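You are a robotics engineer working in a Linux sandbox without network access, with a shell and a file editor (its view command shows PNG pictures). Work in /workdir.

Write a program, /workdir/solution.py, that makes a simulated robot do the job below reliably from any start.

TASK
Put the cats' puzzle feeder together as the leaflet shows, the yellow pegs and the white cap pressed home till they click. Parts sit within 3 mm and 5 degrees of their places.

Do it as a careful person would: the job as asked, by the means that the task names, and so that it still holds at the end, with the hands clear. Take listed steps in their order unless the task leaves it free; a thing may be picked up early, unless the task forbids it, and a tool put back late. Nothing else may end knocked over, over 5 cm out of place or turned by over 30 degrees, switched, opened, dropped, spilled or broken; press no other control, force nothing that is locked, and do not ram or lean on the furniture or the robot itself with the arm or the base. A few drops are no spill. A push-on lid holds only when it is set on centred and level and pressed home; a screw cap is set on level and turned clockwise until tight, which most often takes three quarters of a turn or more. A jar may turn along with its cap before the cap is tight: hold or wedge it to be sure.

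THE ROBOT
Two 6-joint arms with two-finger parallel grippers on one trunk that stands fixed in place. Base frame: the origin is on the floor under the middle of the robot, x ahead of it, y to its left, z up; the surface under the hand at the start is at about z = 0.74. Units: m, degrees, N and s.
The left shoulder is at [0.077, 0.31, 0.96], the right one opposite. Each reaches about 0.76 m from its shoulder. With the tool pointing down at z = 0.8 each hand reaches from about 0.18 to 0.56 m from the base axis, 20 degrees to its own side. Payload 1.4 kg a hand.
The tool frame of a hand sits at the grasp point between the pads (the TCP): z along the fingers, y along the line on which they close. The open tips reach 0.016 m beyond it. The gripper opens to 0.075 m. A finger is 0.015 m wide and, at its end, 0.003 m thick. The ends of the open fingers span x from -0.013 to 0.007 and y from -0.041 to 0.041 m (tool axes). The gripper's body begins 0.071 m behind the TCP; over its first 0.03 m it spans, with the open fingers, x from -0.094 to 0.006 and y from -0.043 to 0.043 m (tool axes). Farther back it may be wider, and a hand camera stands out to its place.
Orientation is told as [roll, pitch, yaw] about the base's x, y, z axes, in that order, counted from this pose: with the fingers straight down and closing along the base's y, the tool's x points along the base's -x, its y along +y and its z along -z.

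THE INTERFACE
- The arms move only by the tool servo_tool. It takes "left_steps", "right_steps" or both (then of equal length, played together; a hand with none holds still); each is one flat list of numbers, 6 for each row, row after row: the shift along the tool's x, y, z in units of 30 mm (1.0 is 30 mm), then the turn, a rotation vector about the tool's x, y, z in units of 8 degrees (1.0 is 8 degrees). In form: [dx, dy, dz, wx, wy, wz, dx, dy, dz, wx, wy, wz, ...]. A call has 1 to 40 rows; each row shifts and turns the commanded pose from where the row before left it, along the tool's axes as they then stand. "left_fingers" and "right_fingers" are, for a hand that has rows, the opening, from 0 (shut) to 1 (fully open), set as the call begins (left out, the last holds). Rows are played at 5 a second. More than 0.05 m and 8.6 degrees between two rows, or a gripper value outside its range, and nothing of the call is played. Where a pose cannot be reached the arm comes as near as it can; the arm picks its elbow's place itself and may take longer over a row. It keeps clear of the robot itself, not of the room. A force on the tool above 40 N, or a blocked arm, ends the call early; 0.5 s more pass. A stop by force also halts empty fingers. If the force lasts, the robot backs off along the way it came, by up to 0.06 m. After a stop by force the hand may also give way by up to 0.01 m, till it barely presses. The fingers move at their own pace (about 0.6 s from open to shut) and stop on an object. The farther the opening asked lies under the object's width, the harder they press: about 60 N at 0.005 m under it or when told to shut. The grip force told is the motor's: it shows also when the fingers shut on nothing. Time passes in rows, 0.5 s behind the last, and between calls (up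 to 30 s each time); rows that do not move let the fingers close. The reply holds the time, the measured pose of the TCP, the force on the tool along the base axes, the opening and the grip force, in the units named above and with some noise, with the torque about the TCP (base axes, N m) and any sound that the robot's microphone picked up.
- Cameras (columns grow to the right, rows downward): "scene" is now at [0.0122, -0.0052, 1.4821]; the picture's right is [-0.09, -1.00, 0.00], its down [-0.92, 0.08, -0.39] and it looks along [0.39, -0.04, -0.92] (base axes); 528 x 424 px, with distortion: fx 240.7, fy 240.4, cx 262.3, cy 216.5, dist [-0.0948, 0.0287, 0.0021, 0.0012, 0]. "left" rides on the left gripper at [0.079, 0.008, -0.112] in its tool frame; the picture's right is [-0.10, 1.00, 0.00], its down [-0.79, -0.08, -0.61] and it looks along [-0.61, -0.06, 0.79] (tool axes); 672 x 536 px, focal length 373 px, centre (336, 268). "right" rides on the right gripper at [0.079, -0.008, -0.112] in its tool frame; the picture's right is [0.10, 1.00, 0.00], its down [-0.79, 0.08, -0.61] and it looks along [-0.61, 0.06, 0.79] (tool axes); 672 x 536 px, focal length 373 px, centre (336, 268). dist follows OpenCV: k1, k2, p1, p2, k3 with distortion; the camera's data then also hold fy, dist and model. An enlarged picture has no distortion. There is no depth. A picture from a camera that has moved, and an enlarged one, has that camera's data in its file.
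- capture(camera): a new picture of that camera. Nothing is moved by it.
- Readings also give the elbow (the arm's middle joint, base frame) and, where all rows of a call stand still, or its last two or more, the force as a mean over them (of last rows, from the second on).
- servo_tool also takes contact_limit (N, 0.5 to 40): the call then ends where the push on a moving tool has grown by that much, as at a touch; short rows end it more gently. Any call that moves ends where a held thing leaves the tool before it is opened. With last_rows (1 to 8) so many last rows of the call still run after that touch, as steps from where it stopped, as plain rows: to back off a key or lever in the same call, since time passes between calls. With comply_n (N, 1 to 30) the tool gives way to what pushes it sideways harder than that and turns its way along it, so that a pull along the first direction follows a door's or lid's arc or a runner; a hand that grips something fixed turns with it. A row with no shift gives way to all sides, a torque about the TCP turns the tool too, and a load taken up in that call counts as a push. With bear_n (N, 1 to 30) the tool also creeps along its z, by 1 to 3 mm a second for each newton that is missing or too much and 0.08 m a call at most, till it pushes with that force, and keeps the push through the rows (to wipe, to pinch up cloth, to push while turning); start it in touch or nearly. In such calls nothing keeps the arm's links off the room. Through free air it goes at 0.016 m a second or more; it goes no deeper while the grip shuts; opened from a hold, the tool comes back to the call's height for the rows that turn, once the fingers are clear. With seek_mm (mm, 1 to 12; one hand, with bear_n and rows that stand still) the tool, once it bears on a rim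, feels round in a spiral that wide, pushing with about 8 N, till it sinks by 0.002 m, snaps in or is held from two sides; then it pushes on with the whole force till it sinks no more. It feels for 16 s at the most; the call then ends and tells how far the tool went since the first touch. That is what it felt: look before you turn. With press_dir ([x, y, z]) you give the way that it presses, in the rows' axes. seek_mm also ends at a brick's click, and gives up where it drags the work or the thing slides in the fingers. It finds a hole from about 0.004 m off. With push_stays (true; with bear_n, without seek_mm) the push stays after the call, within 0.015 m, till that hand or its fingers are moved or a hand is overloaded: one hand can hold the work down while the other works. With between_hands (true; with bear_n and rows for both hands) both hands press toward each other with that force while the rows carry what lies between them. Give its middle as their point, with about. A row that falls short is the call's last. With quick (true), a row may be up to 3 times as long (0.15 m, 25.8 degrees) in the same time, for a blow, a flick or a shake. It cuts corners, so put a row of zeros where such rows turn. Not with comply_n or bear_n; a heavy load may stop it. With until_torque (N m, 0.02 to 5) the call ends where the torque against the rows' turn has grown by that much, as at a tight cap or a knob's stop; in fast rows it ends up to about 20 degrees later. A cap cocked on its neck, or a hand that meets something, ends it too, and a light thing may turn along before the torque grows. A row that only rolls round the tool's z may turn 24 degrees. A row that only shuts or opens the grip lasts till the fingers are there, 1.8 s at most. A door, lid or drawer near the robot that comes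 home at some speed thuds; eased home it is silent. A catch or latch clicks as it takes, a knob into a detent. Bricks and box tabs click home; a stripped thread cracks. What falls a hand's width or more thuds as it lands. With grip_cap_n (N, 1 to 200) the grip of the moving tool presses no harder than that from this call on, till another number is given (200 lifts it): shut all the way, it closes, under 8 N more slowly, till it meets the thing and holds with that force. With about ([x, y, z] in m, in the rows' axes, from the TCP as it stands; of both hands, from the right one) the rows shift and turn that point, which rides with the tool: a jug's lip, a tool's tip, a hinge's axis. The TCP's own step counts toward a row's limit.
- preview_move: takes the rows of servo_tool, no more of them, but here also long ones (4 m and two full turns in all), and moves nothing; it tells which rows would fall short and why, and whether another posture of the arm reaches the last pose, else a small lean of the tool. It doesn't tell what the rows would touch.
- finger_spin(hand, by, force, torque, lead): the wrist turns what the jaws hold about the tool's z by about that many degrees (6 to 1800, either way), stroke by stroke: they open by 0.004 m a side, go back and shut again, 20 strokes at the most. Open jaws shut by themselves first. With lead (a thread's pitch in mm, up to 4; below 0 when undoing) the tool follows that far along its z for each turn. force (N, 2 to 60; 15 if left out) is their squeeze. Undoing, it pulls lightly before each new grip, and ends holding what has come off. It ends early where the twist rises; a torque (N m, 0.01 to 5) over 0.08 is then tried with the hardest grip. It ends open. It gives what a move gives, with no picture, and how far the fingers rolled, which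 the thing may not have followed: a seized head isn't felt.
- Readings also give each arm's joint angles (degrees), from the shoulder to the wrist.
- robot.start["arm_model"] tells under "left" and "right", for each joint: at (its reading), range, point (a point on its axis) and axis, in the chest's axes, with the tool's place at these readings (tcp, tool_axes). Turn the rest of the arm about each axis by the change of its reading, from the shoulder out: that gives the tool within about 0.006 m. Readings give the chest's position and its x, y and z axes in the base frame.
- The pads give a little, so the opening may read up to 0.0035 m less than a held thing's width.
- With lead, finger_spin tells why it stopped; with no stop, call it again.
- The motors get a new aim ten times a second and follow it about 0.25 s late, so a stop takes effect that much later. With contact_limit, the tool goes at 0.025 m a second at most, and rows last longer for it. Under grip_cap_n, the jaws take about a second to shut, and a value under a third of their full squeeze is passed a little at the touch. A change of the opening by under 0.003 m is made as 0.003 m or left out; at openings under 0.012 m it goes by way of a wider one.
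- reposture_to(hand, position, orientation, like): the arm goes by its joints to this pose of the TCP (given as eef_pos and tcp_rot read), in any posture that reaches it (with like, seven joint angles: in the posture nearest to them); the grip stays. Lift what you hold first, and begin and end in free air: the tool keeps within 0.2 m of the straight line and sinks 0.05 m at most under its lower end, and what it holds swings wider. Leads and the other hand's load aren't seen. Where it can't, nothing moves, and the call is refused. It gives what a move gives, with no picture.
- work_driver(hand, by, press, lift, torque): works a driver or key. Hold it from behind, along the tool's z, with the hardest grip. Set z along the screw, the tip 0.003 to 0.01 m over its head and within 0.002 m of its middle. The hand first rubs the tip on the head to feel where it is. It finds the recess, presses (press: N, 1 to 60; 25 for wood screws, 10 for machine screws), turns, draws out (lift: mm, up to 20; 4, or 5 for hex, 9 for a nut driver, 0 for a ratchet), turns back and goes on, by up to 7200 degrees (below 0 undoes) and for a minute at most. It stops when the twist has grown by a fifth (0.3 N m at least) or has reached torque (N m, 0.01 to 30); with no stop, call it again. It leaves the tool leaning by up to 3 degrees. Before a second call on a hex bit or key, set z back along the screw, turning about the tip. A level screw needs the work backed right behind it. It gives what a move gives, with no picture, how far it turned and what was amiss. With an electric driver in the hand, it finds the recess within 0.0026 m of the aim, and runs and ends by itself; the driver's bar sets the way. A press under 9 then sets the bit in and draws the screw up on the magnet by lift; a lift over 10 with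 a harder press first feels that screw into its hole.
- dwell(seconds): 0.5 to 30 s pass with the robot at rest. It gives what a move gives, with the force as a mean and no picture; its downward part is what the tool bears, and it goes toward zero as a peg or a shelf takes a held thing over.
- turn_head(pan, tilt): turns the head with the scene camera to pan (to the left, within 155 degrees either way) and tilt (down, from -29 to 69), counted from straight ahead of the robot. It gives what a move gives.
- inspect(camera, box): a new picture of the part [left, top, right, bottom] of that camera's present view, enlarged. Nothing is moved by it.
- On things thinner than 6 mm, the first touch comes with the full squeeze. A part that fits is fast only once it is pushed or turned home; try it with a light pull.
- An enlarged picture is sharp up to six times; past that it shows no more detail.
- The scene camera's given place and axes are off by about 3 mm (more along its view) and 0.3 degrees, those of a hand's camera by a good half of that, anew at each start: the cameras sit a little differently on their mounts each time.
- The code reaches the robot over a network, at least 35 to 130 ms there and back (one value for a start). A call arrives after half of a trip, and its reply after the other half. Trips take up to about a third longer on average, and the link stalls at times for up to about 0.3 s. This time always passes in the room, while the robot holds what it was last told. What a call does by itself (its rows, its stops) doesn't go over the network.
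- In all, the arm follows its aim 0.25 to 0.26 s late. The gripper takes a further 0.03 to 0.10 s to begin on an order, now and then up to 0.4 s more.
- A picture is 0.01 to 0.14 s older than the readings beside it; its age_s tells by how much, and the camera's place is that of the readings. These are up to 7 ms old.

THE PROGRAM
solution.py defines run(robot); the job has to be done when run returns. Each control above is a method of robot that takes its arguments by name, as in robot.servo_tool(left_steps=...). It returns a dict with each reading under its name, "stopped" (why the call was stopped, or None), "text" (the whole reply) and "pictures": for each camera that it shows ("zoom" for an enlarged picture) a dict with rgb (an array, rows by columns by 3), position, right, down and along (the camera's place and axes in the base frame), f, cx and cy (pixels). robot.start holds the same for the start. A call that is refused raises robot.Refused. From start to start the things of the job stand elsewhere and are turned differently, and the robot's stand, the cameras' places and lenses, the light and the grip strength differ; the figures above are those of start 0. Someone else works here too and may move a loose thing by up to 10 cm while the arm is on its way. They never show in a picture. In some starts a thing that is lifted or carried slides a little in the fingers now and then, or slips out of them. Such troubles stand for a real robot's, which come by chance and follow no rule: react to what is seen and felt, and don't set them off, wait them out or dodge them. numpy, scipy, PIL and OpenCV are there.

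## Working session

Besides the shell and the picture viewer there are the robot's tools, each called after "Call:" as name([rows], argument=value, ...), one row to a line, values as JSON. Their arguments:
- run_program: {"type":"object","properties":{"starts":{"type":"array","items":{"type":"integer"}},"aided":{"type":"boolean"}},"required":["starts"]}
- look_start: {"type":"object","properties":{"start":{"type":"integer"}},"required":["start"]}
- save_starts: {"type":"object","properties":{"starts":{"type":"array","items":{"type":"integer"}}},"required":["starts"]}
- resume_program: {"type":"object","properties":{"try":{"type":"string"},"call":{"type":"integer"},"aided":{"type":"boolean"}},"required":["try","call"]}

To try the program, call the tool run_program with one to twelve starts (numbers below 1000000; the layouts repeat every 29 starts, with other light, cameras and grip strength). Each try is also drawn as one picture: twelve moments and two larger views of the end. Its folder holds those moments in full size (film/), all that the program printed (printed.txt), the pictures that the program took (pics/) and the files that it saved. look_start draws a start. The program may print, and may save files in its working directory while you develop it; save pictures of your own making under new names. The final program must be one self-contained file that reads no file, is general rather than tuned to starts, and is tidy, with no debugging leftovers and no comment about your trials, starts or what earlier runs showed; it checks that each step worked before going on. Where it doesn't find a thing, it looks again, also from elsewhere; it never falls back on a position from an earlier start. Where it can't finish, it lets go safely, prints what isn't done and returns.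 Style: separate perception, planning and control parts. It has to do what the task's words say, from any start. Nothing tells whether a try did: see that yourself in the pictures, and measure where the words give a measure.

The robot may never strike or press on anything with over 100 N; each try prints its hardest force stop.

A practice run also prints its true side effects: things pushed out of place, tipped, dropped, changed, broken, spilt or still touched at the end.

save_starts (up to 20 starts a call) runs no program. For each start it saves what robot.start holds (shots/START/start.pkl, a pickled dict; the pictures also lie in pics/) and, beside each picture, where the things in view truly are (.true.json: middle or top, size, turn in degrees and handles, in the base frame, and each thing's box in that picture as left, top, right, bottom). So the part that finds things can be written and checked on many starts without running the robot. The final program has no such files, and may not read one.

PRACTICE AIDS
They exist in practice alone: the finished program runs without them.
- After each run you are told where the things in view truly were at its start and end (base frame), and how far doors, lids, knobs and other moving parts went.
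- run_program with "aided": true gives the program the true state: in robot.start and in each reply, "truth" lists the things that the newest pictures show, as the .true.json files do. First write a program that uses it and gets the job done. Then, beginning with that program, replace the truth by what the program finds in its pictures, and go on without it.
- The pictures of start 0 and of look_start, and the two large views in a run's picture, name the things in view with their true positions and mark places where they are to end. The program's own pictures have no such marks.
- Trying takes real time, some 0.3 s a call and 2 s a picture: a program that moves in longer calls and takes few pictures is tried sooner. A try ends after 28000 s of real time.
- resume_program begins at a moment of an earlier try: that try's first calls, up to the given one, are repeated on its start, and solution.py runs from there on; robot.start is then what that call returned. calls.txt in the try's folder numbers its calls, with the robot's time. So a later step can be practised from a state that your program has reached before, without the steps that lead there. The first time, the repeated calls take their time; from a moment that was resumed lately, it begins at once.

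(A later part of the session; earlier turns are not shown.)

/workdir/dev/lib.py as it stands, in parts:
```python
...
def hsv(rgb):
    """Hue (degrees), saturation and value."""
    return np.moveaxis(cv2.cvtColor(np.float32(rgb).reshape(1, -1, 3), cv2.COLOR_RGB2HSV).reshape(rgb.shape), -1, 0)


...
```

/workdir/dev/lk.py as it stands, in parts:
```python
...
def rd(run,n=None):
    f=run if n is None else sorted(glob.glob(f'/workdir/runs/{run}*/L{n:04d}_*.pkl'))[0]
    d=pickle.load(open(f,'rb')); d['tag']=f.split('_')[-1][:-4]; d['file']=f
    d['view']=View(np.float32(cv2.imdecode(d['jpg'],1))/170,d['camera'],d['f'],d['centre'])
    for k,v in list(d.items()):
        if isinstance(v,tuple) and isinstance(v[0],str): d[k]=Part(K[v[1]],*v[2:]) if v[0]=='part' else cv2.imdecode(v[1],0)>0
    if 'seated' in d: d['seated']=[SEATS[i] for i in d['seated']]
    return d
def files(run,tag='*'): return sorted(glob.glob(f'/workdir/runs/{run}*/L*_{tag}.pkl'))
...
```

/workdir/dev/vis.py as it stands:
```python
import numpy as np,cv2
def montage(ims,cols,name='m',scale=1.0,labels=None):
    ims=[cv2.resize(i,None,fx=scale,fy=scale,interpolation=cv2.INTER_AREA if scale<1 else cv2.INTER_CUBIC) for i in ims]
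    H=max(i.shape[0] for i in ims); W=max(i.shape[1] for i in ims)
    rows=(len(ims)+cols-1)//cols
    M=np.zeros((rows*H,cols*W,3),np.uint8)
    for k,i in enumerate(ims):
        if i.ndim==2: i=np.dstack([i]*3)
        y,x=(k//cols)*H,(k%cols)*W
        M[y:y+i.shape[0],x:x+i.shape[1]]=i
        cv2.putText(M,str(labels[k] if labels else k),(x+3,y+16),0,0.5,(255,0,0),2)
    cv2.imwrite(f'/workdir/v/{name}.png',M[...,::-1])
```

```bash
cd /workdir && cat src/e_finding.py && cat dev/lk.py
```

```text
# ======================================================================================================================
# Perception: finding the board, the trays and the parts
# ======================================================================================================================

WORK_LOW, WORK_HIGH = np.array([0.16, -0.72]), np.array([0.86, 0.72])  # the part of the table that is searched
SHELVES = 0.78  # nothing beyond this x is within reach
CELL = 0.004  # the grain of the plan view


def plan_points(cells):
    return WORK_LOW + np.asarray(cells)[..., ::-1] * CELL


def plan_cells(points):
    return (np.asarray(points)[..., 1::-1] - WORK_LOW[::-1]) / CELL


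def plan_view(view, z):
    """The picture redrawn from straight above for things at the level z; rows run along x, columns along y."""
    x, y = np.meshgrid(*(np.arange(low, high, CELL) for low, high in zip(WORK_LOW, WORK_HIGH)), indexing="ij")
    pixels = view.project(np.stack([x, y, np.full_like(x, z)], -1))
    return view.colours(pixels) * view.inside(pixels)[..., None]


def largest_patch(mask):
    """The corners of the convex hull round the largest patch of a plan view's mask, on the table."""
    count, labels, stats, _ = cv2.connectedComponentsWithStats(
        cv2.morphologyEx(np.uint8(mask), cv2.MORPH_OPEN, np.ones((3, 3))))
    if count < 2:
        return np.zeros((0, 3)), 0
    patch = 1 + np.argmax(stats[1:, cv2.CC_STAT_AREA])
    corners = plan_points(cv2.convexHull(cv2.findNonZero(np.uint8(labels == patch)))[:, 0])
    return np.c_[corners, np.full(len(corners), TABLE)], stats[patch, cv2.CC_STAT_AREA] * CELL ** 2


def find_table(view):
    hue, saturation, value = hsv(plan_view(view, TABLE))
    return largest_patch((np.abs(hue - 43) < 7) & (np.abs(saturation - 0.25) < 0.12) & (value > 0.3))[0]


def find_walls(view):
    """The shelves at the back and the upright leaflet, as convex pieces."""
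    _, saturation, value = hsv(plan_view(view, TABLE))
    paper = np.uint8((saturation < 0.17) & (value > 0.5))
    paper[:int((0.62 - WORK_LOW[0]) / CELL)] = 0
    foot, area = largest_patch(cv2.morphologyEx(paper, cv2.MORPH_CLOSE, np.ones((3, 3))))
    shelves = box_corners((SHELVES, -1, TABLE), (1.2, 1, TABLE + 0.13))
    return [shelves, np.vstack([foot, foot + 0.3 * Z])] if area > 0.003 else [shelves]


def find_rectangle(evidence, half):
    """The level pose on the table at which a rectangle of that half size best covers the evidence, and its score."""
    size = int(np.linalg.norm(half) / CELL) + 5
    x, y = np.meshgrid(*[np.arange(-size, size + 1) * CELL] * 2, indexing="ij")
    best = (-np.inf, None)
    for yaw in range(0, 180, 3):
        c, s = np.cos(np.radians(yaw)), np.sin(np.radians(yaw))
        beyond = np.maximum(np.abs(c * x + s * y) - half[0], np.abs(c * y - s * x) - half[1])
        kernel = np.float32(ramp(beyond, CELL / 2, -CELL / 2) * 2 - (beyond < 3 * CELL))
        fit = cv2.filter2D(np.float32(evidence), -1, kernel / (4 * half[0] * half[1] / CELL ** 2),
                           borderType=cv2.BORDER_CONSTANT)
        _, cover, _, cell = cv2.minMaxLoc(fit)
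        if cover > best[0]:
            best = (cover, pose(rot(Z, yaw), (*plan_points(cell), TABLE)))
    return best[1], best[0]


def rectangle_rim(view, frame, half, z, spacing=0.006):
    """Points on a level rectangle of a frame, with the outward normals in the picture."""
    points, outward = [], []
    for axis, sign in itertools.product((0, 1), (1, -1)):
        along = np.arange(-half[1 - axis] + spacing, half[1 - axis] - spacing / 2, spacing)
        side = np.full((len(along), 3), z)
        side[:, axis], side[:, 1 - axis] = sign * half[axis], along
        points.append(side)
        outward.append(np.tile(sign * frame[:3, axis], (len(along), 1)))
    points, outward = apply(frame, np.vstack(points)), np.vstack(outward)
    return points, curve_normals(view, points, np.cross(frame[:3, 2], outward), outward)


def is_free(middle, seated):
    """Whether no part sits at that place of the board."""
    return all(np.linalg.norm(seat.position[:2] - middle) > 0.025 for seat in seated)


def board_circles(view, board, seated, spacing=2.5):
    """Points on the rims of the board's empty holes, with the outward normals in the picture."""
    openings = ([(middle, WELL_RADIUS) for middle in WELLS] + [(middle, PEG_HOLE_RADIUS) for middle in PEG_HOLES]
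                + [(middle, TUNNEL_HOLE_RADIUS) for middle in TUNNEL_HOLES])
    circles = [circle(view, board, (*middle, BOARD_TOP), radius, spacing)
               for middle, radius in openings if is_free(middle, seated)]
    return np.vstack([np.zeros((0, 3))] + [c[0] for c in circles]), np.vstack([np.zeros((0, 2))] + [c[1] for c in circles])


def board_edges(view, board, seated, reach, hidden):
    """The board's holes and rim and the outlines of the parts seated on it, measured in a picture."""
    found, hidden = [], hidden.copy()
    parts = sorted((seat.within(board) for seat in seated), key=lambda p: np.linalg.norm(p.position - view.eye))
    for part in parts:
        if view.local(part.position)[2] > 0.05 and view.inside(view.project(part.position), -40):
            if part.kind not in (SPINNER, CAP):  # the spinner may have turned
                found += [replace(e, trust=0.15) for e in part_edges(view, part, reach, hidden)]
            hidden |= view.cover(part.pieces(), 3)
    if not any(part.kind is SPINNER for part in parts):
        hidden |= view.cover([apply(board, AXLE_PIECE)], 3)
    middle = view.on_level(view.centre, TABLE)
    nearest = apply(board, np.clip(apply(inverse(board), middle), (*-BOARD_HALF, 0), (*BOARD_HALF, 0)))
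    reach = reach * view.f / max(np.linalg.norm(nearest - view.eye), 0.15)
    rim = find_edges(view, *rectangle_rim(view, board, BOARD_HALF, BOARD_TOP), reach, hidden, board_rim_strength)
    holes = find_edges(view, *board_circles(view, board, seated), reach, hidden, hollow_strength)
    return found + [holes, replace(rim, trust=0.5)]


def fit_board(view, guess, seated, hidden, spread, reaches=(0.008, 0.005, 0.003, 0.002, 0.0015)):
    """Fits the board near a guess. Returns its pose and the share of the edges that were found."""
    board, _, edges = refine(guess, lambda b, reach: board_edges(view, b, seated, reach, hidden), spread, reaches)
    found, looked = agreement(edges, 0.001)
    return board, found / (looked + 20)


def find_board(view, seated, hidden):
    """The board's pose, or None."""
    hue, saturation, value = hsv(plan_view(view, TABLE + BOARD_TOP))
    wood = hue_near(hue, 39, 7) * ramp(saturation, 0.38, 0.48) * ramp(value, 0.15, 0.25)
    wood = np.maximum(wood, 0.6 * ramp(saturation, 0.38, 0.48))  # or parts on it
    guess, cover = find_rectangle(wood, BOARD_HALF)
    spread = spread_of((0.01, 0.01, 1e-5), (1e-3, 1e-3, 5))
    board, share = max((fit_board(view, guess @ pose(rot(Z, yaw)), seated, hidden, spread) for yaw in (0, 180)),
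                       key=lambda fit: fit[1])
    return board if cover > 0.3 and share > 0.5 else None


def level_camera(view, board):
    """The correction of a camera's pose (in its own frame) that puts the empty board level and on the table."""
    seen, _ = fit_board(view, board, [], view.cover([]), spread_of(0.004, (0.35, 0.35, 2)), (0.003, 0.002, 0.0015))
    levelled = pose(turn_onto(seen[:3, 2], Z) @ seen[:3, :3], (*seen[:2, 3], TABLE))
    return inverse(view.camera) @ levelled @ inverse(seen) @ view.camera


def find_trays(view):
    """The convex pieces of the trays."""
    hue, saturation, value = hsv(plan_view(view, TABLE + 0.006))
    dark = (value < 0.45) & (value > 0.08) & ((saturation < 0.14) | ((np.abs(hue - 205) < 50) & (saturation < 0.4)))
    evidence = np.float32(dark) + cv2.morphologyEx(np.float32(dark), cv2.MORPH_CLOSE, np.ones((19, 19))) * ~dark * 0.7
    evidence[:int((0.25 - WORK_LOW[0]) / CELL)] = 0
    hue, saturation, _ = hsv(plan_view(view, TABLE + 0.02))
    rack = hue_near(hue, 30, 6) * ramp(saturation, 0.38, 0.46) * ramp(saturation, 0.72, 0.64)
    probes = np.array([(x, 0.051, 0) for x in np.linspace(-0.1, 0.1, 15)]
                      + [(0.08, y, 0) for y in np.linspace(-0.065, -0.005, 6)])
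    pieces = []
    for _ in range(2):
        frame, cover = find_rectangle(evidence, (0.125, 0.0825))
        if cover < 0.45:
            break
        rim = cv2.convexHull(np.int32(plan_cells(apply(frame, block((-135, -95, 0), (135, 95, 0))))))
        cv2.fillConvexPoly(evidence, rim, 0)
        turned = [frame @ pose(rot(Z, yaw)) for yaw in (0, 180)]
        wood = [map_coordinates(rack, plan_cells(apply(f, probes)).T[::-1], order=1).mean() for f in turned]
        model = SPINNER_TRAY if max(wood) > 0.25 else CUP_TRAY
        frame = fit_tray(view, turned[int(np.argmax(wood))], model)
        pieces += [apply(frame, piece) for piece in model]
    return pieces


def fit_tray(view, guess, model):
    def measure(frame, reach):
        points, normals = silhouette(view, [apply(frame, model[0])], 6)
        return [find_edges(view, points, normals, reach * view.scale(frame[:3, 3]), view.cover([]), hollow_strength)]
    return refine(guess, measure, spread_of((0.01, 0.01, 1e-5), (1e-3, 1e-3, 5)), (0.01, 0.006, 0.003, 0.002))[0]


def match(view, kind, poses, evidence, reach):
    """Slides each pose across the picture to where the part best covers the evidence (1 for, -1 against, 0 hidden).

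    Returns (gain, pose) pairs, best first; the gain is in pixels.
    """
    middle = np.mean([p[:3, 3] for p in poses], 0)
    scale = view.scale(middle)
    shrink = min(1.0, 28 / (kind.radius * scale))
    spread = max(np.linalg.norm(p[:3, 3] - middle) for p in poses)
    half, slide = int((kind.radius + spread) * 1.35 * scale * shrink) + 3, int(reach * scale * shrink) + 1
    centre = view.project(middle)
    size = 2 * (half + slide) + 1
    to_patch = np.c_[np.eye(2) * shrink, half + slide - centre * shrink]
    patch = cv2.warpAffine(np.float32(evidence), to_patch, (size, size), flags=cv2.INTER_LINEAR)
    results = []
    for candidate in poses:
        shape = np.zeros((2 * half + 1, 2 * half + 1), np.uint8)
        for piece in kind.pieces:
            corners = (view.project(apply(candidate, piece)) - centre) * shrink + half
            cv2.fillConvexPoly(shape, cv2.convexHull(np.int32(corners * 16)), 1, shift=4)
        margin = cv2.dilate(shape, np.ones((5, 5), np.uint8)) - shape
        fit = (cv2.matchTemplate(patch, np.float32(shape), cv2.TM_CCORR)
               - 0.5 * cv2.matchTemplate(np.maximum(patch, 0), np.float32(margin), cv2.TM_CCORR))
        _, gain, _, cell = cv2.minMaxLoc(fit)
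        offset = view.camera[:3, :2] @ ((np.array(cell) - slide) / shrink / scale)
        results.append((gain / shrink ** 2, shifted(candidate, offset)))
    return sorted(results, key=lambda r: -r[0])


def varied(kind, ranked):
    """The best matches that differ from each other; a cap's outline tells too little to leave any out."""
    chosen, apart = [], 40 if kind is CAP else 16
    for gain, candidate in ranked:
        if kind is not CAP and (len(chosen) == 6 or gain < ranked[0][0] - 0.25 * abs(ranked[0][0])):
            break
        if all(turn_apart(kind, candidate, c) > apart or gap(candidate, c)[0] > 0.01 for c in chosen):
            chosen.append(candidate)
    return chosen


def colour_evidence(kind, like, hidden):
    return (2 * like - 1 if kind is not CAP else 1.3 * like - 0.3) * ~hidden


def coverage(view, part, like, hidden):
    """The share of a part's unhidden pixels that have its colour."""
    mask = view.cover(part.pieces()) & ~hidden
    return float(like[mask].mean()) if mask.any() else 0.0


def cap_shading(view, cap):
    """How well the light and shade on a cap fit its pose: what faces up is bright, and its bore is dark."""
    side, spokes = lathe(*[(9, z) for z in range(-7, 7, 3)], count=16), np.tile(ring(1, 0, 16), (5, 1))
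    faces = lathe((1, 9), (4, 9), (6, 9), (6.7, -9), (1, -9), (2.5, -9), count=16)
    points = apply(cap, np.vstack([side, faces]))
    normals = np.vstack([spokes, np.outer(np.sign(faces[:, 2]), Z)]) @ cap[:3, :3].T
    expected = (0.7 + 0.3 * normals[:, 2]) * np.where(np.arange(len(points)) < len(points) - 32, 1, 0.45)
    facing = np.maximum(np.sum(normals * unit(view.eye - points), 1) - 0.1, 0)
    (a, shared), (_, b) = np.cov(expected, view.colours(view.project(points))[:, 2], aweights=facing)
    return shared / np.sqrt((a + 0.001) * (b + 0.001))


def shading(view, part, hidden):
    """How well the light and shade on a part fit its pose; this tells it from a mirror image with the same outline."""
    pixels = np.argwhere(cv2.erode(np.uint8(view.cover(part.pieces()) & ~hidden), np.ones((5, 5))))[:, ::-1]
    if len(pixels) < 20:
        return 0.0
    pixels = pixels[::len(pixels) // 400 + 1]
    eye, rays = apply(inverse(part.pose), view.eye), view.rays(pixels) @ part.pose[:3, :3]
    nearest, upward = np.full(len(rays), np.inf), np.zeros(len(rays))
    for faces in part.kind.faces:
        slopes = rays @ faces[:, :3].T
        ranges = -(faces[:, :3] @ eye + faces[:, 3]) / slopes
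        entries = np.where(slopes < 0, ranges, -np.inf)
        hit = entries.max(1) < np.minimum(np.where(slopes > 0, ranges, np.inf).min(1), nearest)
        nearest[hit], upward[hit] = entries[hit].max(1), faces[entries[hit].argmax(1), :3] @ part.pose[2, :3]
    (a, shared), (_, b) = np.cov(0.4 * upward, np.log(view.rgb[pixels[:, 1], pixels[:, 0]].max(1) + 0.02))
    return shared / np.sqrt((a + 0.002) * (b + 0.002))


def rating(view, part, edges, like, hidden, tolerance):
    """How well a part explains the picture, from about 0 to 1."""
    found, looked = agreement(edges, tolerance)
    colour = coverage(view, part, like, hidden)
    if part.kind is CAP:
        colour = min(colour / 0.5, 1) * cap_shading(view, part.pose)
    if part.kind in (LID, TUNNEL):
        colour *= 0.85 + 0.5 * shading(view, part, hidden)
    return 0.6 * found / (looked + 4) + 0.4 * colour


def height_of(points, supports):
    """The height of the table, or of the box on it, under each point."""
    heights = np.full(len(points), TABLE)
    for box in supports:
        sides = np.array([box[4] - box[0], box[2] - box[0]])[:, :2]
        within = np.linalg.norm(sides, axis=1) / 2 - np.abs((points - box.mean(0))[:, :2] @ unit(sides).T)
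        heights = np.where(within.min(1) > 0.0025, np.maximum(heights, box[:, 2].max()), heights)
    return heights


def rest(view, part, like, supports):
    """Slides a part along the line of sight till what is seen of it stands on something."""
    points, sight = part.skin(), unit(part.position - view.eye)
    borne = view.lookup(like > 0.3, view.project(points)) | (part.kind is CAP)
    if part.kind in (PEG, TUNNEL) and part.tilt < 15:
        borne &= part.kind.skin[:, 2] > -0.0172  # its pins may stand in holes

    def sunk(step):
        moved = points + step * sight
        return np.mean(moved[:, 2] < np.where(borne, height_of(moved, supports), TABLE) - 0.001) > 0.01
    return shifted(part.pose, (next(filter(sunk, np.arange(-0.05, 0.04, 0.0005)), 0.0) - 0.0015) * sight)


def fit_loose(view, kind, guess, like, hidden, supports):
    """Fits a part that lies about."""
    def measure(candidate, reach):
        return part_edges(view, Part(kind, candidate), reach, hidden)
    sight = unit(guess[:3, 3] - view.eye)
    spread = spread_of(0.005, 8)
    spread[:3, :3] -= np.outer(sight, sight) * (0.005 ** 2 - 0.001 ** 2)
    current = refine(guess, measure, spread, (0.004, 0.003, 0.002) if kind is not CAP else (0.002, 0.002))[0]
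    current, _, edges = refine(rest(view, Part(kind, current), like, supports), measure, spread, (0.002, 0.0015, 0.001))
    return Part(kind, current, rating(view, Part(kind, current), edges, like, hidden, 0.0012))


def stands_out(view, colours):
    """How much each pixel is paler or brighter than its surroundings, from 0 to 1: glare on the table isn't."""
    size = 2 * int(0.03 * view.scale(view.on_level(view.centre, TABLE))) + 1
    _, saturation, value = colours
    usual = [cv2.medianBlur(np.uint8(np.clip(c, 0, 1) * 255), min(size, 151)) / 255 for c in (saturation, value)]
    return np.maximum(ramp(usual[0] - saturation, 0.03, 0.07), ramp(value - usual[1], 0.12, 0.2))


def find_parts(view, kinds, ignored, supports):
    """The loose parts of these kinds that a picture shows outside the ignored pixels."""
    colours = hsv(view.rgb)
    likes = {kind: likeness(kind, colours) * ~ignored for kind in KINDS}
    patches = {kind: cv2.erode(np.uint8(likes[kind] > 0.6), np.ones((3, 3))) > 0 for kind in KINDS if kind is not CAP}
    parts = []
    for kind in kinds:
        others = ignored | np.any([patch for other, patch in patches.items() if other is not kind], 0)
        if kind is CAP:  # gleams on the other parts are white, too
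            others |= view.cover([piece for part in parts for piece in part.pieces()], 2)
            likes[kind] *= stands_out(view, colours)
        parts += find_kind(view, kind, likes[kind] * ~others, others, supports)
    return parts


def find_kind(view, kind, like, others, supports):
    """Explains the patches of a kind's colour by parts, the largest patch first."""
    parts, unexplained = [], cv2.morphologyEx(np.uint8(like > 0.5), cv2.MORPH_OPEN, np.ones((3, 3)))
    for _ in range(12):
        count, labels, stats, middles = cv2.connectedComponentsWithStats(unexplained)
        if count < 2:
            break
        patch = 1 + np.argmax(stats[1:, cv2.CC_STAT_AREA])
        spot = view.on_level(middles[patch], TABLE + 0.015)
        if stats[patch, cv2.CC_STAT_AREA] < (0.5 if kind is CAP else 0.25) * kind.area * view.scale(spot) ** 2:
            break
        reach = np.clip(stats[patch, 2:4].max() / view.scale(spot) / 2 - 0.3 * kind.radius, 0.012, 0.08)
        near, window = view.crop(spot, 1.4 * kind.radius + reach + 0.01)
        ranked = match(near, kind, [pose(turned, spot) for turned in likely_turns(kind)],
                       colour_evidence(kind, like[window], others[window]), reach)
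        part = max((fit_loose(near, kind, guess, like[window], others[window], supports) for guess in varied(kind, ranked)),
                   key=lambda p: p.score - 0.0004 * p.tilt * (kind is not PEG))
        covered = near.cover(part.pieces(), 2)
        if VERBOSE: print('  cand', kind.name, (part.position * 1000).round(), round(part.tilt), round(part.score, 2), round(unexplained[window][covered].sum() / kind.area / view.scale(spot) ** 2, 2))  #dbg
        if part.score > 0.5 and unexplained[window][covered].sum() > 0.3 * kind.area * view.scale(spot) ** 2:
            parts.append(part)
            like[window][covered] = unexplained[window][covered] = 0
            others[window] |= near.cover(part.pieces())
        else:
            unexplained[labels == patch] = 0
    return parts


@dataclass
class Scene:
    """What stands where."""
    board: np.ndarray
    seated: list  # of SEATS
    loose: list
    trays: list
    walls: list
    table: np.ndarray

    def supports(self):
        return self.trays + [apply(self.board, BOARD_PIECE)]

    def feeder(self):
        """The convex pieces of what stands on the board."""
        return [apply(self.board, AXLE_PIECE)] + [p for seat in self.seated for p in seat.within(self.board).pieces()]

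    def irrelevant(self, view):
        """The pixels in which no loose part is looked for."""
        ground = view.ground(TABLE + 0.02)
        beyond = (ground[..., 0] > SHELVES + 0.01) | (np.abs(ground[..., 1]) > WORK_HIGH[1])
        for side in ConvexHull(self.table[:, :2]).equations:
            beyond |= ground[..., :2] @ side[:2] + side[2] > 0.02
        return beyond | view.cover(self.feeder() + self.walls[1:], 0.002 * view.f / (view.eye[2] - TABLE))

    def due(self):
        """The empty seats of the leaflet's first unfinished step."""
        empty = [seat for seat in SEATS if seat not in self.seated]
        return [seat for seat in empty if seat.kind is empty[0].kind]

    def parts(self, kind):
        return [part for part in self.loose if part.kind is kind]

    def standing_in(self, seat):
        """The loose part that stands in a seat without having been pressed home, or None."""
        place = seat.within(self.board)
        return next((part for part in self.parts(seat.kind) if np.linalg.norm(part.position - place.position) < 0.011
                     and turn_apart(part.kind, part.pose, place.pose) < 12), None)


def still_seated(view, board, seated, loose):
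    """The seated parts, less those that aren't seen in their seats while one too many of their kind lies about."""
    surplus = Counter(part.kind for part in loose if part.score > 0.75)
    surplus.subtract(seat.kind for seat in SEATS if seat not in seated)
    colours, present, nearer = hsv(view.rgb), [], view.cover([])
    for seat in sorted(seated, key=lambda s: np.linalg.norm(s.within(board).position - view.eye)):
        shown = view.cover(seat.within(board).pieces()) & ~nearer
        capped = any(np.allclose(other.position[:2], seat.position[:2]) for other in present)
        if capped or surplus[seat.kind] <= 0 or likeness(seat.kind, colours[:, shown]).sum() >= 0.3 * shown.sum():
            present.append(seat)
            nearer |= shown
    return [seat for seat in seated if seat in present]


def find_in_seats(view, scene):
    """The parts that stand in the seats that are due."""
    parts = []
    for seat in scene.due():
        place = seat.within(scene.board)
        if not view.inside(view.project(place.position), 30):
            continue
        near, _ = view.crop(place.position, seat.kind.radius + 0.02)
        others = [other.within(scene.board) for other in scene.seated if other.kind is not SPINNER]
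        hidden = near.cover([piece for other in others for piece in other.pieces()
                             if near.local(other.position)[2] < near.local(place.position)[2]])
        seen, _, edges = refine(place.pose, lambda p, reach: part_edges(near, replace(place, pose=p), reach, hidden),
                                spread_of((0.0012, 0.0012, 0.004), 2), (0.004, 0.003, 0.002, 0.0015))
        part = replace(place, pose=seen)
        part.score = rating(near, part, edges, likeness(seat.kind, hsv(near.rgb)), hidden, 0.0012)
        if VERBOSE: print('  in seat', seat.kind.name, round(part.score, 2))  #dbg
        if part.score > 0.62:
            parts.append(part)
    return parts


def find_loose(view, scene, kinds, hidden):
    """The parts of these kinds that a picture shows and that aren't seated yet, the clearest first."""
    found = find_in_seats(view, scene)
    ignored = hidden | scene.irrelevant(view) | view.cover([piece for part in found for piece in part.pieces()], 4)
    found += [part for part in find_parts(view, kinds, ignored, scene.supports()) if part.position[0] < SHELVES - 0.015]
    return sorted(found, key=lambda part: -part.score)


def survey(view, seated):
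    """The scene in an overview of the table, or None if the board isn't found."""
    board = find_board(view, seated, view.cover([]))
    if board is None:
        return None
    scene = Scene(board, seated, [], find_trays(view), find_walls(view), find_table(view))
    found = find_loose(view, scene, KINDS, view.cover([]))
    scene.seated = still_seated(view, board, seated, found)
    wanted = Counter(seat.kind for seat in SEATS if seat not in scene.seated)
    scene.loose = [part for kind in KINDS for part in [p for p in found if p.kind is kind][:wanted[kind]]]
    return scene


from lib import *
from vis import *
import glob,sys,os
K={k.name:k for k in KINDS}
def rd(run,n=None):
    f=run if n is None else sorted(glob.glob(f'/workdir/runs/{run}*/L{n:04d}_*.pkl'))[0]
    d=pickle.load(open(f,'rb')); d['tag']=f.split('_')[-1][:-4]; d['file']=f
    d['view']=View(np.float32(cv2.imdecode(d['jpg'],1))/170,d['camera'],d['f'],d['centre'])
    for k,v in list(d.items()):
        if isinstance(v,tuple) and isinstance(v[0],str): d[k]=Part(K[v[1]],*v[2:]) if v[0]=='part' else cv2.imdecode(v[1],0)>0
    if 'seated' in d: d['seated']=[SEATS[i] for i in d['seated']]
    return d
def files(run,tag='*'): return sorted(glob.glob(f'/workdir/runs/{run}*/L*_{tag}.pkl'))
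def dots(v,edges,hidden=None,tol=.0006):
    im=np.uint8(np.clip(v.rgb*255,0,255))
    if hidden is not None: im[hidden^(cv2.erode(np.uint8(hidden),np.ones((3,3)))>0)]=(255,0,255)
    for e in edges:
        if not len(e.points): continue
        t=max(.9,tol*v.scale(e.points.mean(0)))
        for p,d,w in zip(v.project(e.points),e.offsets,e.weights):
            cv2.circle(im,tuple(np.int32(np.rint(p*4))),7,(0,255,0) if w>.5 and abs(d)<t else (255,0,0) if w>.5 else (0,0,255),-1,shift=2)
    return im
def scene_from(d):
    B,parts,trays,walls,table=d['scene']; return Scene(B,d['seated'],[Part(K[n],p) for n,p in parts],trays,walls,table)
def show(d):
    v=d['view']
    if d['tag']=='board': return dots(v,board_edges(v,d['seen'],d['seated'],.0008,d['hidden']),d['hidden'])
    if d['tag']=='survey':
        im=np.uint8(np.clip(v.rgb*255,0,255))
        if d['scene']:
            sc=scene_from(d)
            for pcs in [[p] for p in sc.supports()]+[p.pieces() for p in sc.loose]:
                for p in v.project(silhouette(v,pcs,5)[0]): cv2.circle(im,tuple(np.int32(np.clip(p,-9,9999))),1,(255,0,0),-1)
        return im[:,200:-200]
    if d['tag']=='fingers': return dots(v,[])
    return dots(v,part_edges(v,d['seen'],.0006,d['hidden']),d['hidden'])
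if __name__=='__main__':
    a=[x for x in sys.argv[1:] if '=' not in x]; o=dict(x.split('=') for x in sys.argv[1:] if '=' in x)
    ims=[];lab=[];run=None
    for x in a:
        if '_' in x: run=x+'/../'+x if 0 else x; continue
        ims.append(show(rd(glob.glob(f'/workdir/runs/{run}/L{int(x):04d}_*.pkl')[0]))); lab.append(run[4:].replace('start','')+':'+x)
    montage(ims,int(o.get('c',3)),scale=float(o.get('s',.85)),labels=lab)
```

```bash
cd /workdir && ls runs/027_start23*/L*survey.pkl | head -20; cd dev && cat > q5.py <<'E'
from lk import *
d=rd(files('027_start23','survey')[0]); v=d['view']
im=np.uint8(np.clip(v.rgb*255,0,255))
import PIL.Image as I
I.fromarray(im).save('/workdir/v/m.png'); print(im.shape)
E
python3 q5.py; grep -n "class Head" -A62 ../src/h_control.py
```

```text
runs/027_start23/L0024_survey.pkl
runs/027_start23/L0060_survey.pkl
runs/027_start23/L0078_survey.pkl
runs/027_start23/L0096_survey.pkl
runs/027_start23/L0152_survey.pkl
runs/027_start23/L0314_survey.pkl
runs/027_start23/L0341_survey.pkl
runs/027_start23/L0379_survey.pkl
runs/027_start23/L0418_survey.pkl
runs/027_start23/L0456_survey.pkl
runs/027_start23/L0466_survey.pkl
runs/027_start23/L0476_survey.pkl
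runs/027_start23/L0523_survey.pkl
runs/027_start23/L0533_survey.pkl
runs/027_start23/L0543_survey.pkl
runs/027_start23/L0583_survey.pkl
runs/027_start23/L0593_survey.pkl
runs/027_start23/L0603_survey.pkl
runs/027_start23/L0643_survey.pkl
runs/027_start23/L0653_survey.pkl
(832, 2185, 3)
13:class Head:
14-    """The scene camera."""
15-    TILT = 57
16-    FIELD = box_corners((0.19, -0.66, TABLE), (SHELVES, 0.66, TABLE + 0.06))
17-
18-    def __init__(self, robot):
19-        self.robot, self.pan, self.tiles, self.correction = robot, None, [], np.eye(4)
20-
21-    def turn_to(self, pan):
22-        """Turns the head, and lays out the tiles that cover the table in its picture."""
23-        self.robot.turn_head(pan=pan, tilt=self.TILT)
24-        picture = self.robot.capture(camera="scene")["pictures"]["scene"]
25-        lens = np.array([[picture["f"], 0, picture["cx"]], [0, picture.get("fy", picture["f"]), picture["cy"]], Z])
26-        pixels = cv2.projectPoints(apply(inverse(camera_pose(picture)), self.FIELD), np.zeros(3), np.zeros(3), lens,
27-                                   np.array(picture.get("dist", np.zeros(5))))[0][:, 0]
28-        size = np.array(picture["rgb"].shape[1::-1])
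29-        low, step = np.maximum(pixels.min(0), 2), (np.minimum(pixels.max(0), size - 2) - np.maximum(pixels.min(0), 2)) / (4, 2)
30-        self.tiles = [np.int32([*(low + step * cell - 2), *(low + step * cell + step + 2)]).tolist()
31-                      for cell in itertools.product(range(4), range(2))]
32-        self.pan = pan
33-
34-    def overview(self, pan=0):
35-        if pan != self.pan:
36-            self.turn_to(pan)
37-        picture = stitch([self.robot.inspect(camera="scene", box=box)["pictures"]["zoom"] for box in self.tiles])
38-        camera = camera_pose(picture) @ self.correction
39-        wood = plan_view(View.of(picture, camera), TABLE)[25:140, 50:-50]
40-        return View.of(picture, camera, white_balance(wood.reshape(-1, 3)))
41-
42-
43-class Arm:
44-    """One arm. It is moved by the true poses of its tool, and looks through its hand's camera."""
45-
46-    def __init__(self, robot, side):
47-        self.robot, self.side, self.model = robot, side, ArmModel(side)
48-        self.take_in(robot.start)
49-        picture = robot.start["pictures"][side]
50-        self.given_mount = self.mount = inverse(self.read) @ camera_pose(picture)
51-        self.lens, self.gains = View.of(picture, self.mount), np.ones(3)
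52-        self.held = None  # the part in the fingers, in the tool's frame
53-        self.clicked = False  # whether a click was heard since the last grip
54-
55-    def take_in(self, reply):
56-        roll, pitch, yaw = reply[self.side + "_tcp_rot"]
57-        self.read = pose(rot(Z, yaw) @ rot(Y, pitch) @ rot(X, roll) @ DOWN, reply[self.side + "_eef_pos"])
58-        self.width = reply[self.side + "_grip_width"]
59-
60-    def listen(self, reply):
61-        self.clicked |= "snap" in reply["text"]
62-        return reply
63-
64-    @property
65-    def tool(self):
66-        return self.model.true(self.read)
67-
68-    @property
69-    def eye(self):
70-        return (self.tool @ self.mount)[:3, 3]
71-
72-    @property
73-    def load(self):
74-        """The held part, in the base frame."""
75-        return self.held.within(self.tool)
```

View /workdir/v/m.png

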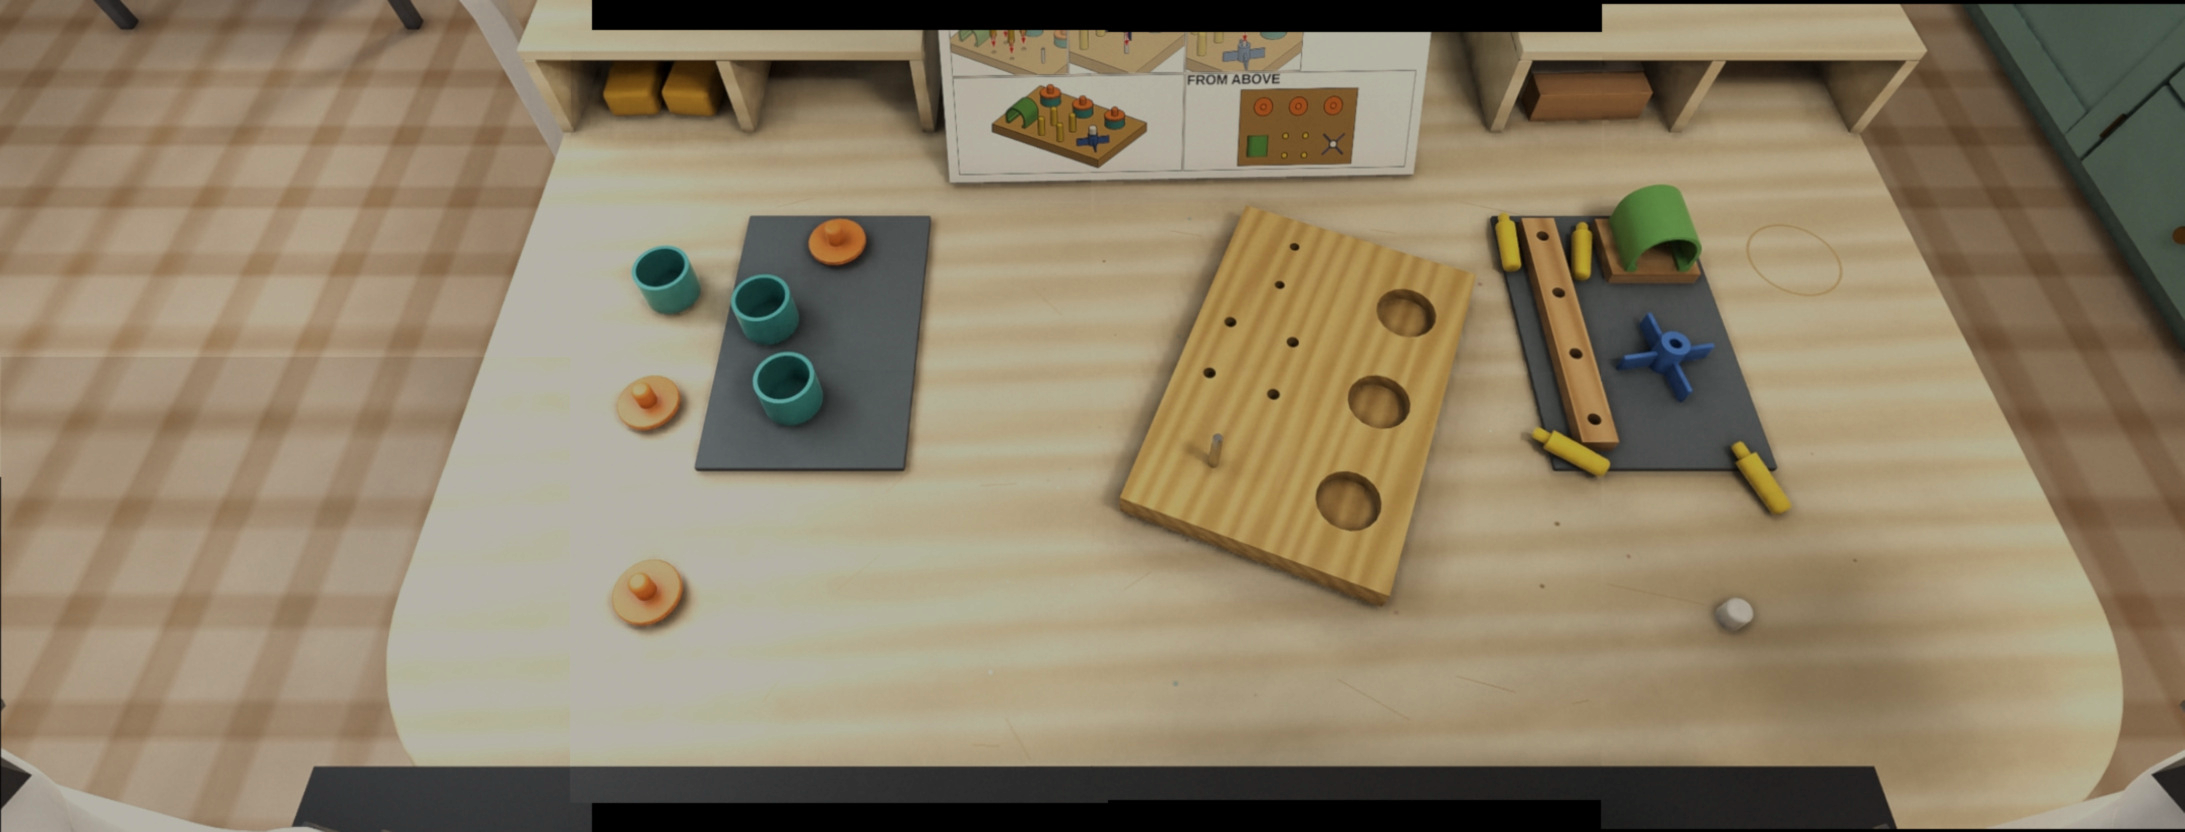

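```bash
cd /workdir/dev && cat > q5.py <<'E'
from lk import *
d=rd(files('027_start23','survey')[0]); v=d['view']
h,s,val=hsv(v.rgb)
def st(name,x,y,r=4):
    w=np.s_[y-r:y+r+1,x-r:x+r+1]; print(name,'rgb',v.rgb[w].mean((0,1)).round(2),'h',np.median(h[w]).round(),'s',np.median(s[w]).round(2),'v',np.median(val[w]).round(2))
st('lid1 disc',630,412); st('lid1 disc',665,390); st('lid1 knob',645,393); st('lid1 by knob',655,408)
st('lid2 disc',628,605); st('lid2 disc',665,575); st('lid2 knob',640,583); st('lid2 by knob',652,598)
st('lid3',820,248); st('table',600,520);st('table',700,520);st('table',1000,520); st('table',1000,470);st('rack',1570,320); st('rack',1640,275); st('board',1300,450); st('board',1200,480);st('floor',300,300);st('floor',340,330); st('peg',1570,452)
E
python3 q5.py; cat z7.py | head -50; ls ../shots | tr '\n' ' '
```

```text
lid1 disc rgb [0.71 0.62 0.46] h 40.0 s 0.35 v 0.71
lid1 disc rgb [0.71 0.55 0.35] h 35.0 s 0.5 v 0.71
lid1 knob rgb [0.69 0.47 0.24] h 30.0 s 0.72 v 0.7
lid1 by knob rgb [0.64 0.37 0.18] h 24.0 s 0.71 v 0.65
lid2 disc rgb [0.71 0.6  0.43] h 37.0 s 0.39 v 0.71
lid2 disc rgb [0.7  0.61 0.44] h 39.0 s 0.38 v 0.71
lid2 knob rgb [0.71 0.6  0.39] h 41.0 s 0.39 v 0.71
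lid2 by knob rgb [0.57 0.29 0.13] h 22.0 s 0.78 v 0.58
lid3 rgb [0.7  0.45 0.21] h 30.0 s 0.7 v 0.71
table rgb [0.71 0.7  0.66] h 48.0 s 0.08 v 0.71
table rgb [0.71 0.7  0.65] h 48.0 s 0.08 v 0.71
table rgb [0.71 0.64 0.52] h 40.0 s 0.27 v 0.71
table rgb [0.71 0.65 0.52] h 40.0 s 0.27 v 0.71
rack rgb [0.66 0.5  0.3 ] h 33.0 s 0.54 v 0.66
rack rgb [0.39 0.28 0.16] h 30.0 s 0.58 v 0.36
board rgb [0.67 0.55 0.31] h 39.0 s 0.55 v 0.67
board rgb [0.68 0.55 0.31] h 40.0 s 0.54 v 0.68
floor rgb [0.71 0.65 0.57] h 37.0 s 0.19 v 0.71
floor rgb [0.67 0.58 0.47] h 31.0 s 0.29 v 0.66
peg rgb [0.69 0.58 0.18] h 47.0 s 0.74 v 0.69
from lk import *
np.set_printoptions(precision=2,suppress=True,linewidth=200)
data=pickle.load(open('colours.pkl','rb'))
for cam in ('head','hand'):
    for k in KINDS:
        ds=[d for d in data if d[1]==cam and d[2]==k.name]
        cov=np.array([likeness(k,hsv(d[4])).mean() for d in ds]); o=np.argsort(cov)
        print(cam,k.name,len(ds),np.percentile(cov,[0,5,25,50]),[(ds[i][0],ds[i][3][:5],*np.median(hsv(ds[i][4]),1).round(2).tolist()) for i in o[:3]].__repr__().replace('999999','').replace('00000','')[:0],[f"{ds[i][0]}:{np.median(hsv(ds[i][4]),1)}" for i in o[:3]])
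for nm in ('board','rack'):
    px=np.vstack([d[4] for d in data if d[2]==nm]); c=hsv(px)
    print(nm,np.percentile(c,[1,10,50,90,99],axis=1).T, 'as lid',[round(float(likeness(LID,hsv(d[4])).mean()),2) for d in data if d[2]==nm],'as peg',max(round(float(likeness(PEG,hsv(d[4])).mean()),2) for d in data if d[2]==nm))
for nm in('lid','peg'): print(nm,np.percentile(hsv(np.vstack([d[4] for d in data if d[2]==nm and d[1]=='head'])),[1,10,50,90,99],axis=1).T)
0 1 10 11 12 13 14 2 3 4 5 6 7 8 9 
```

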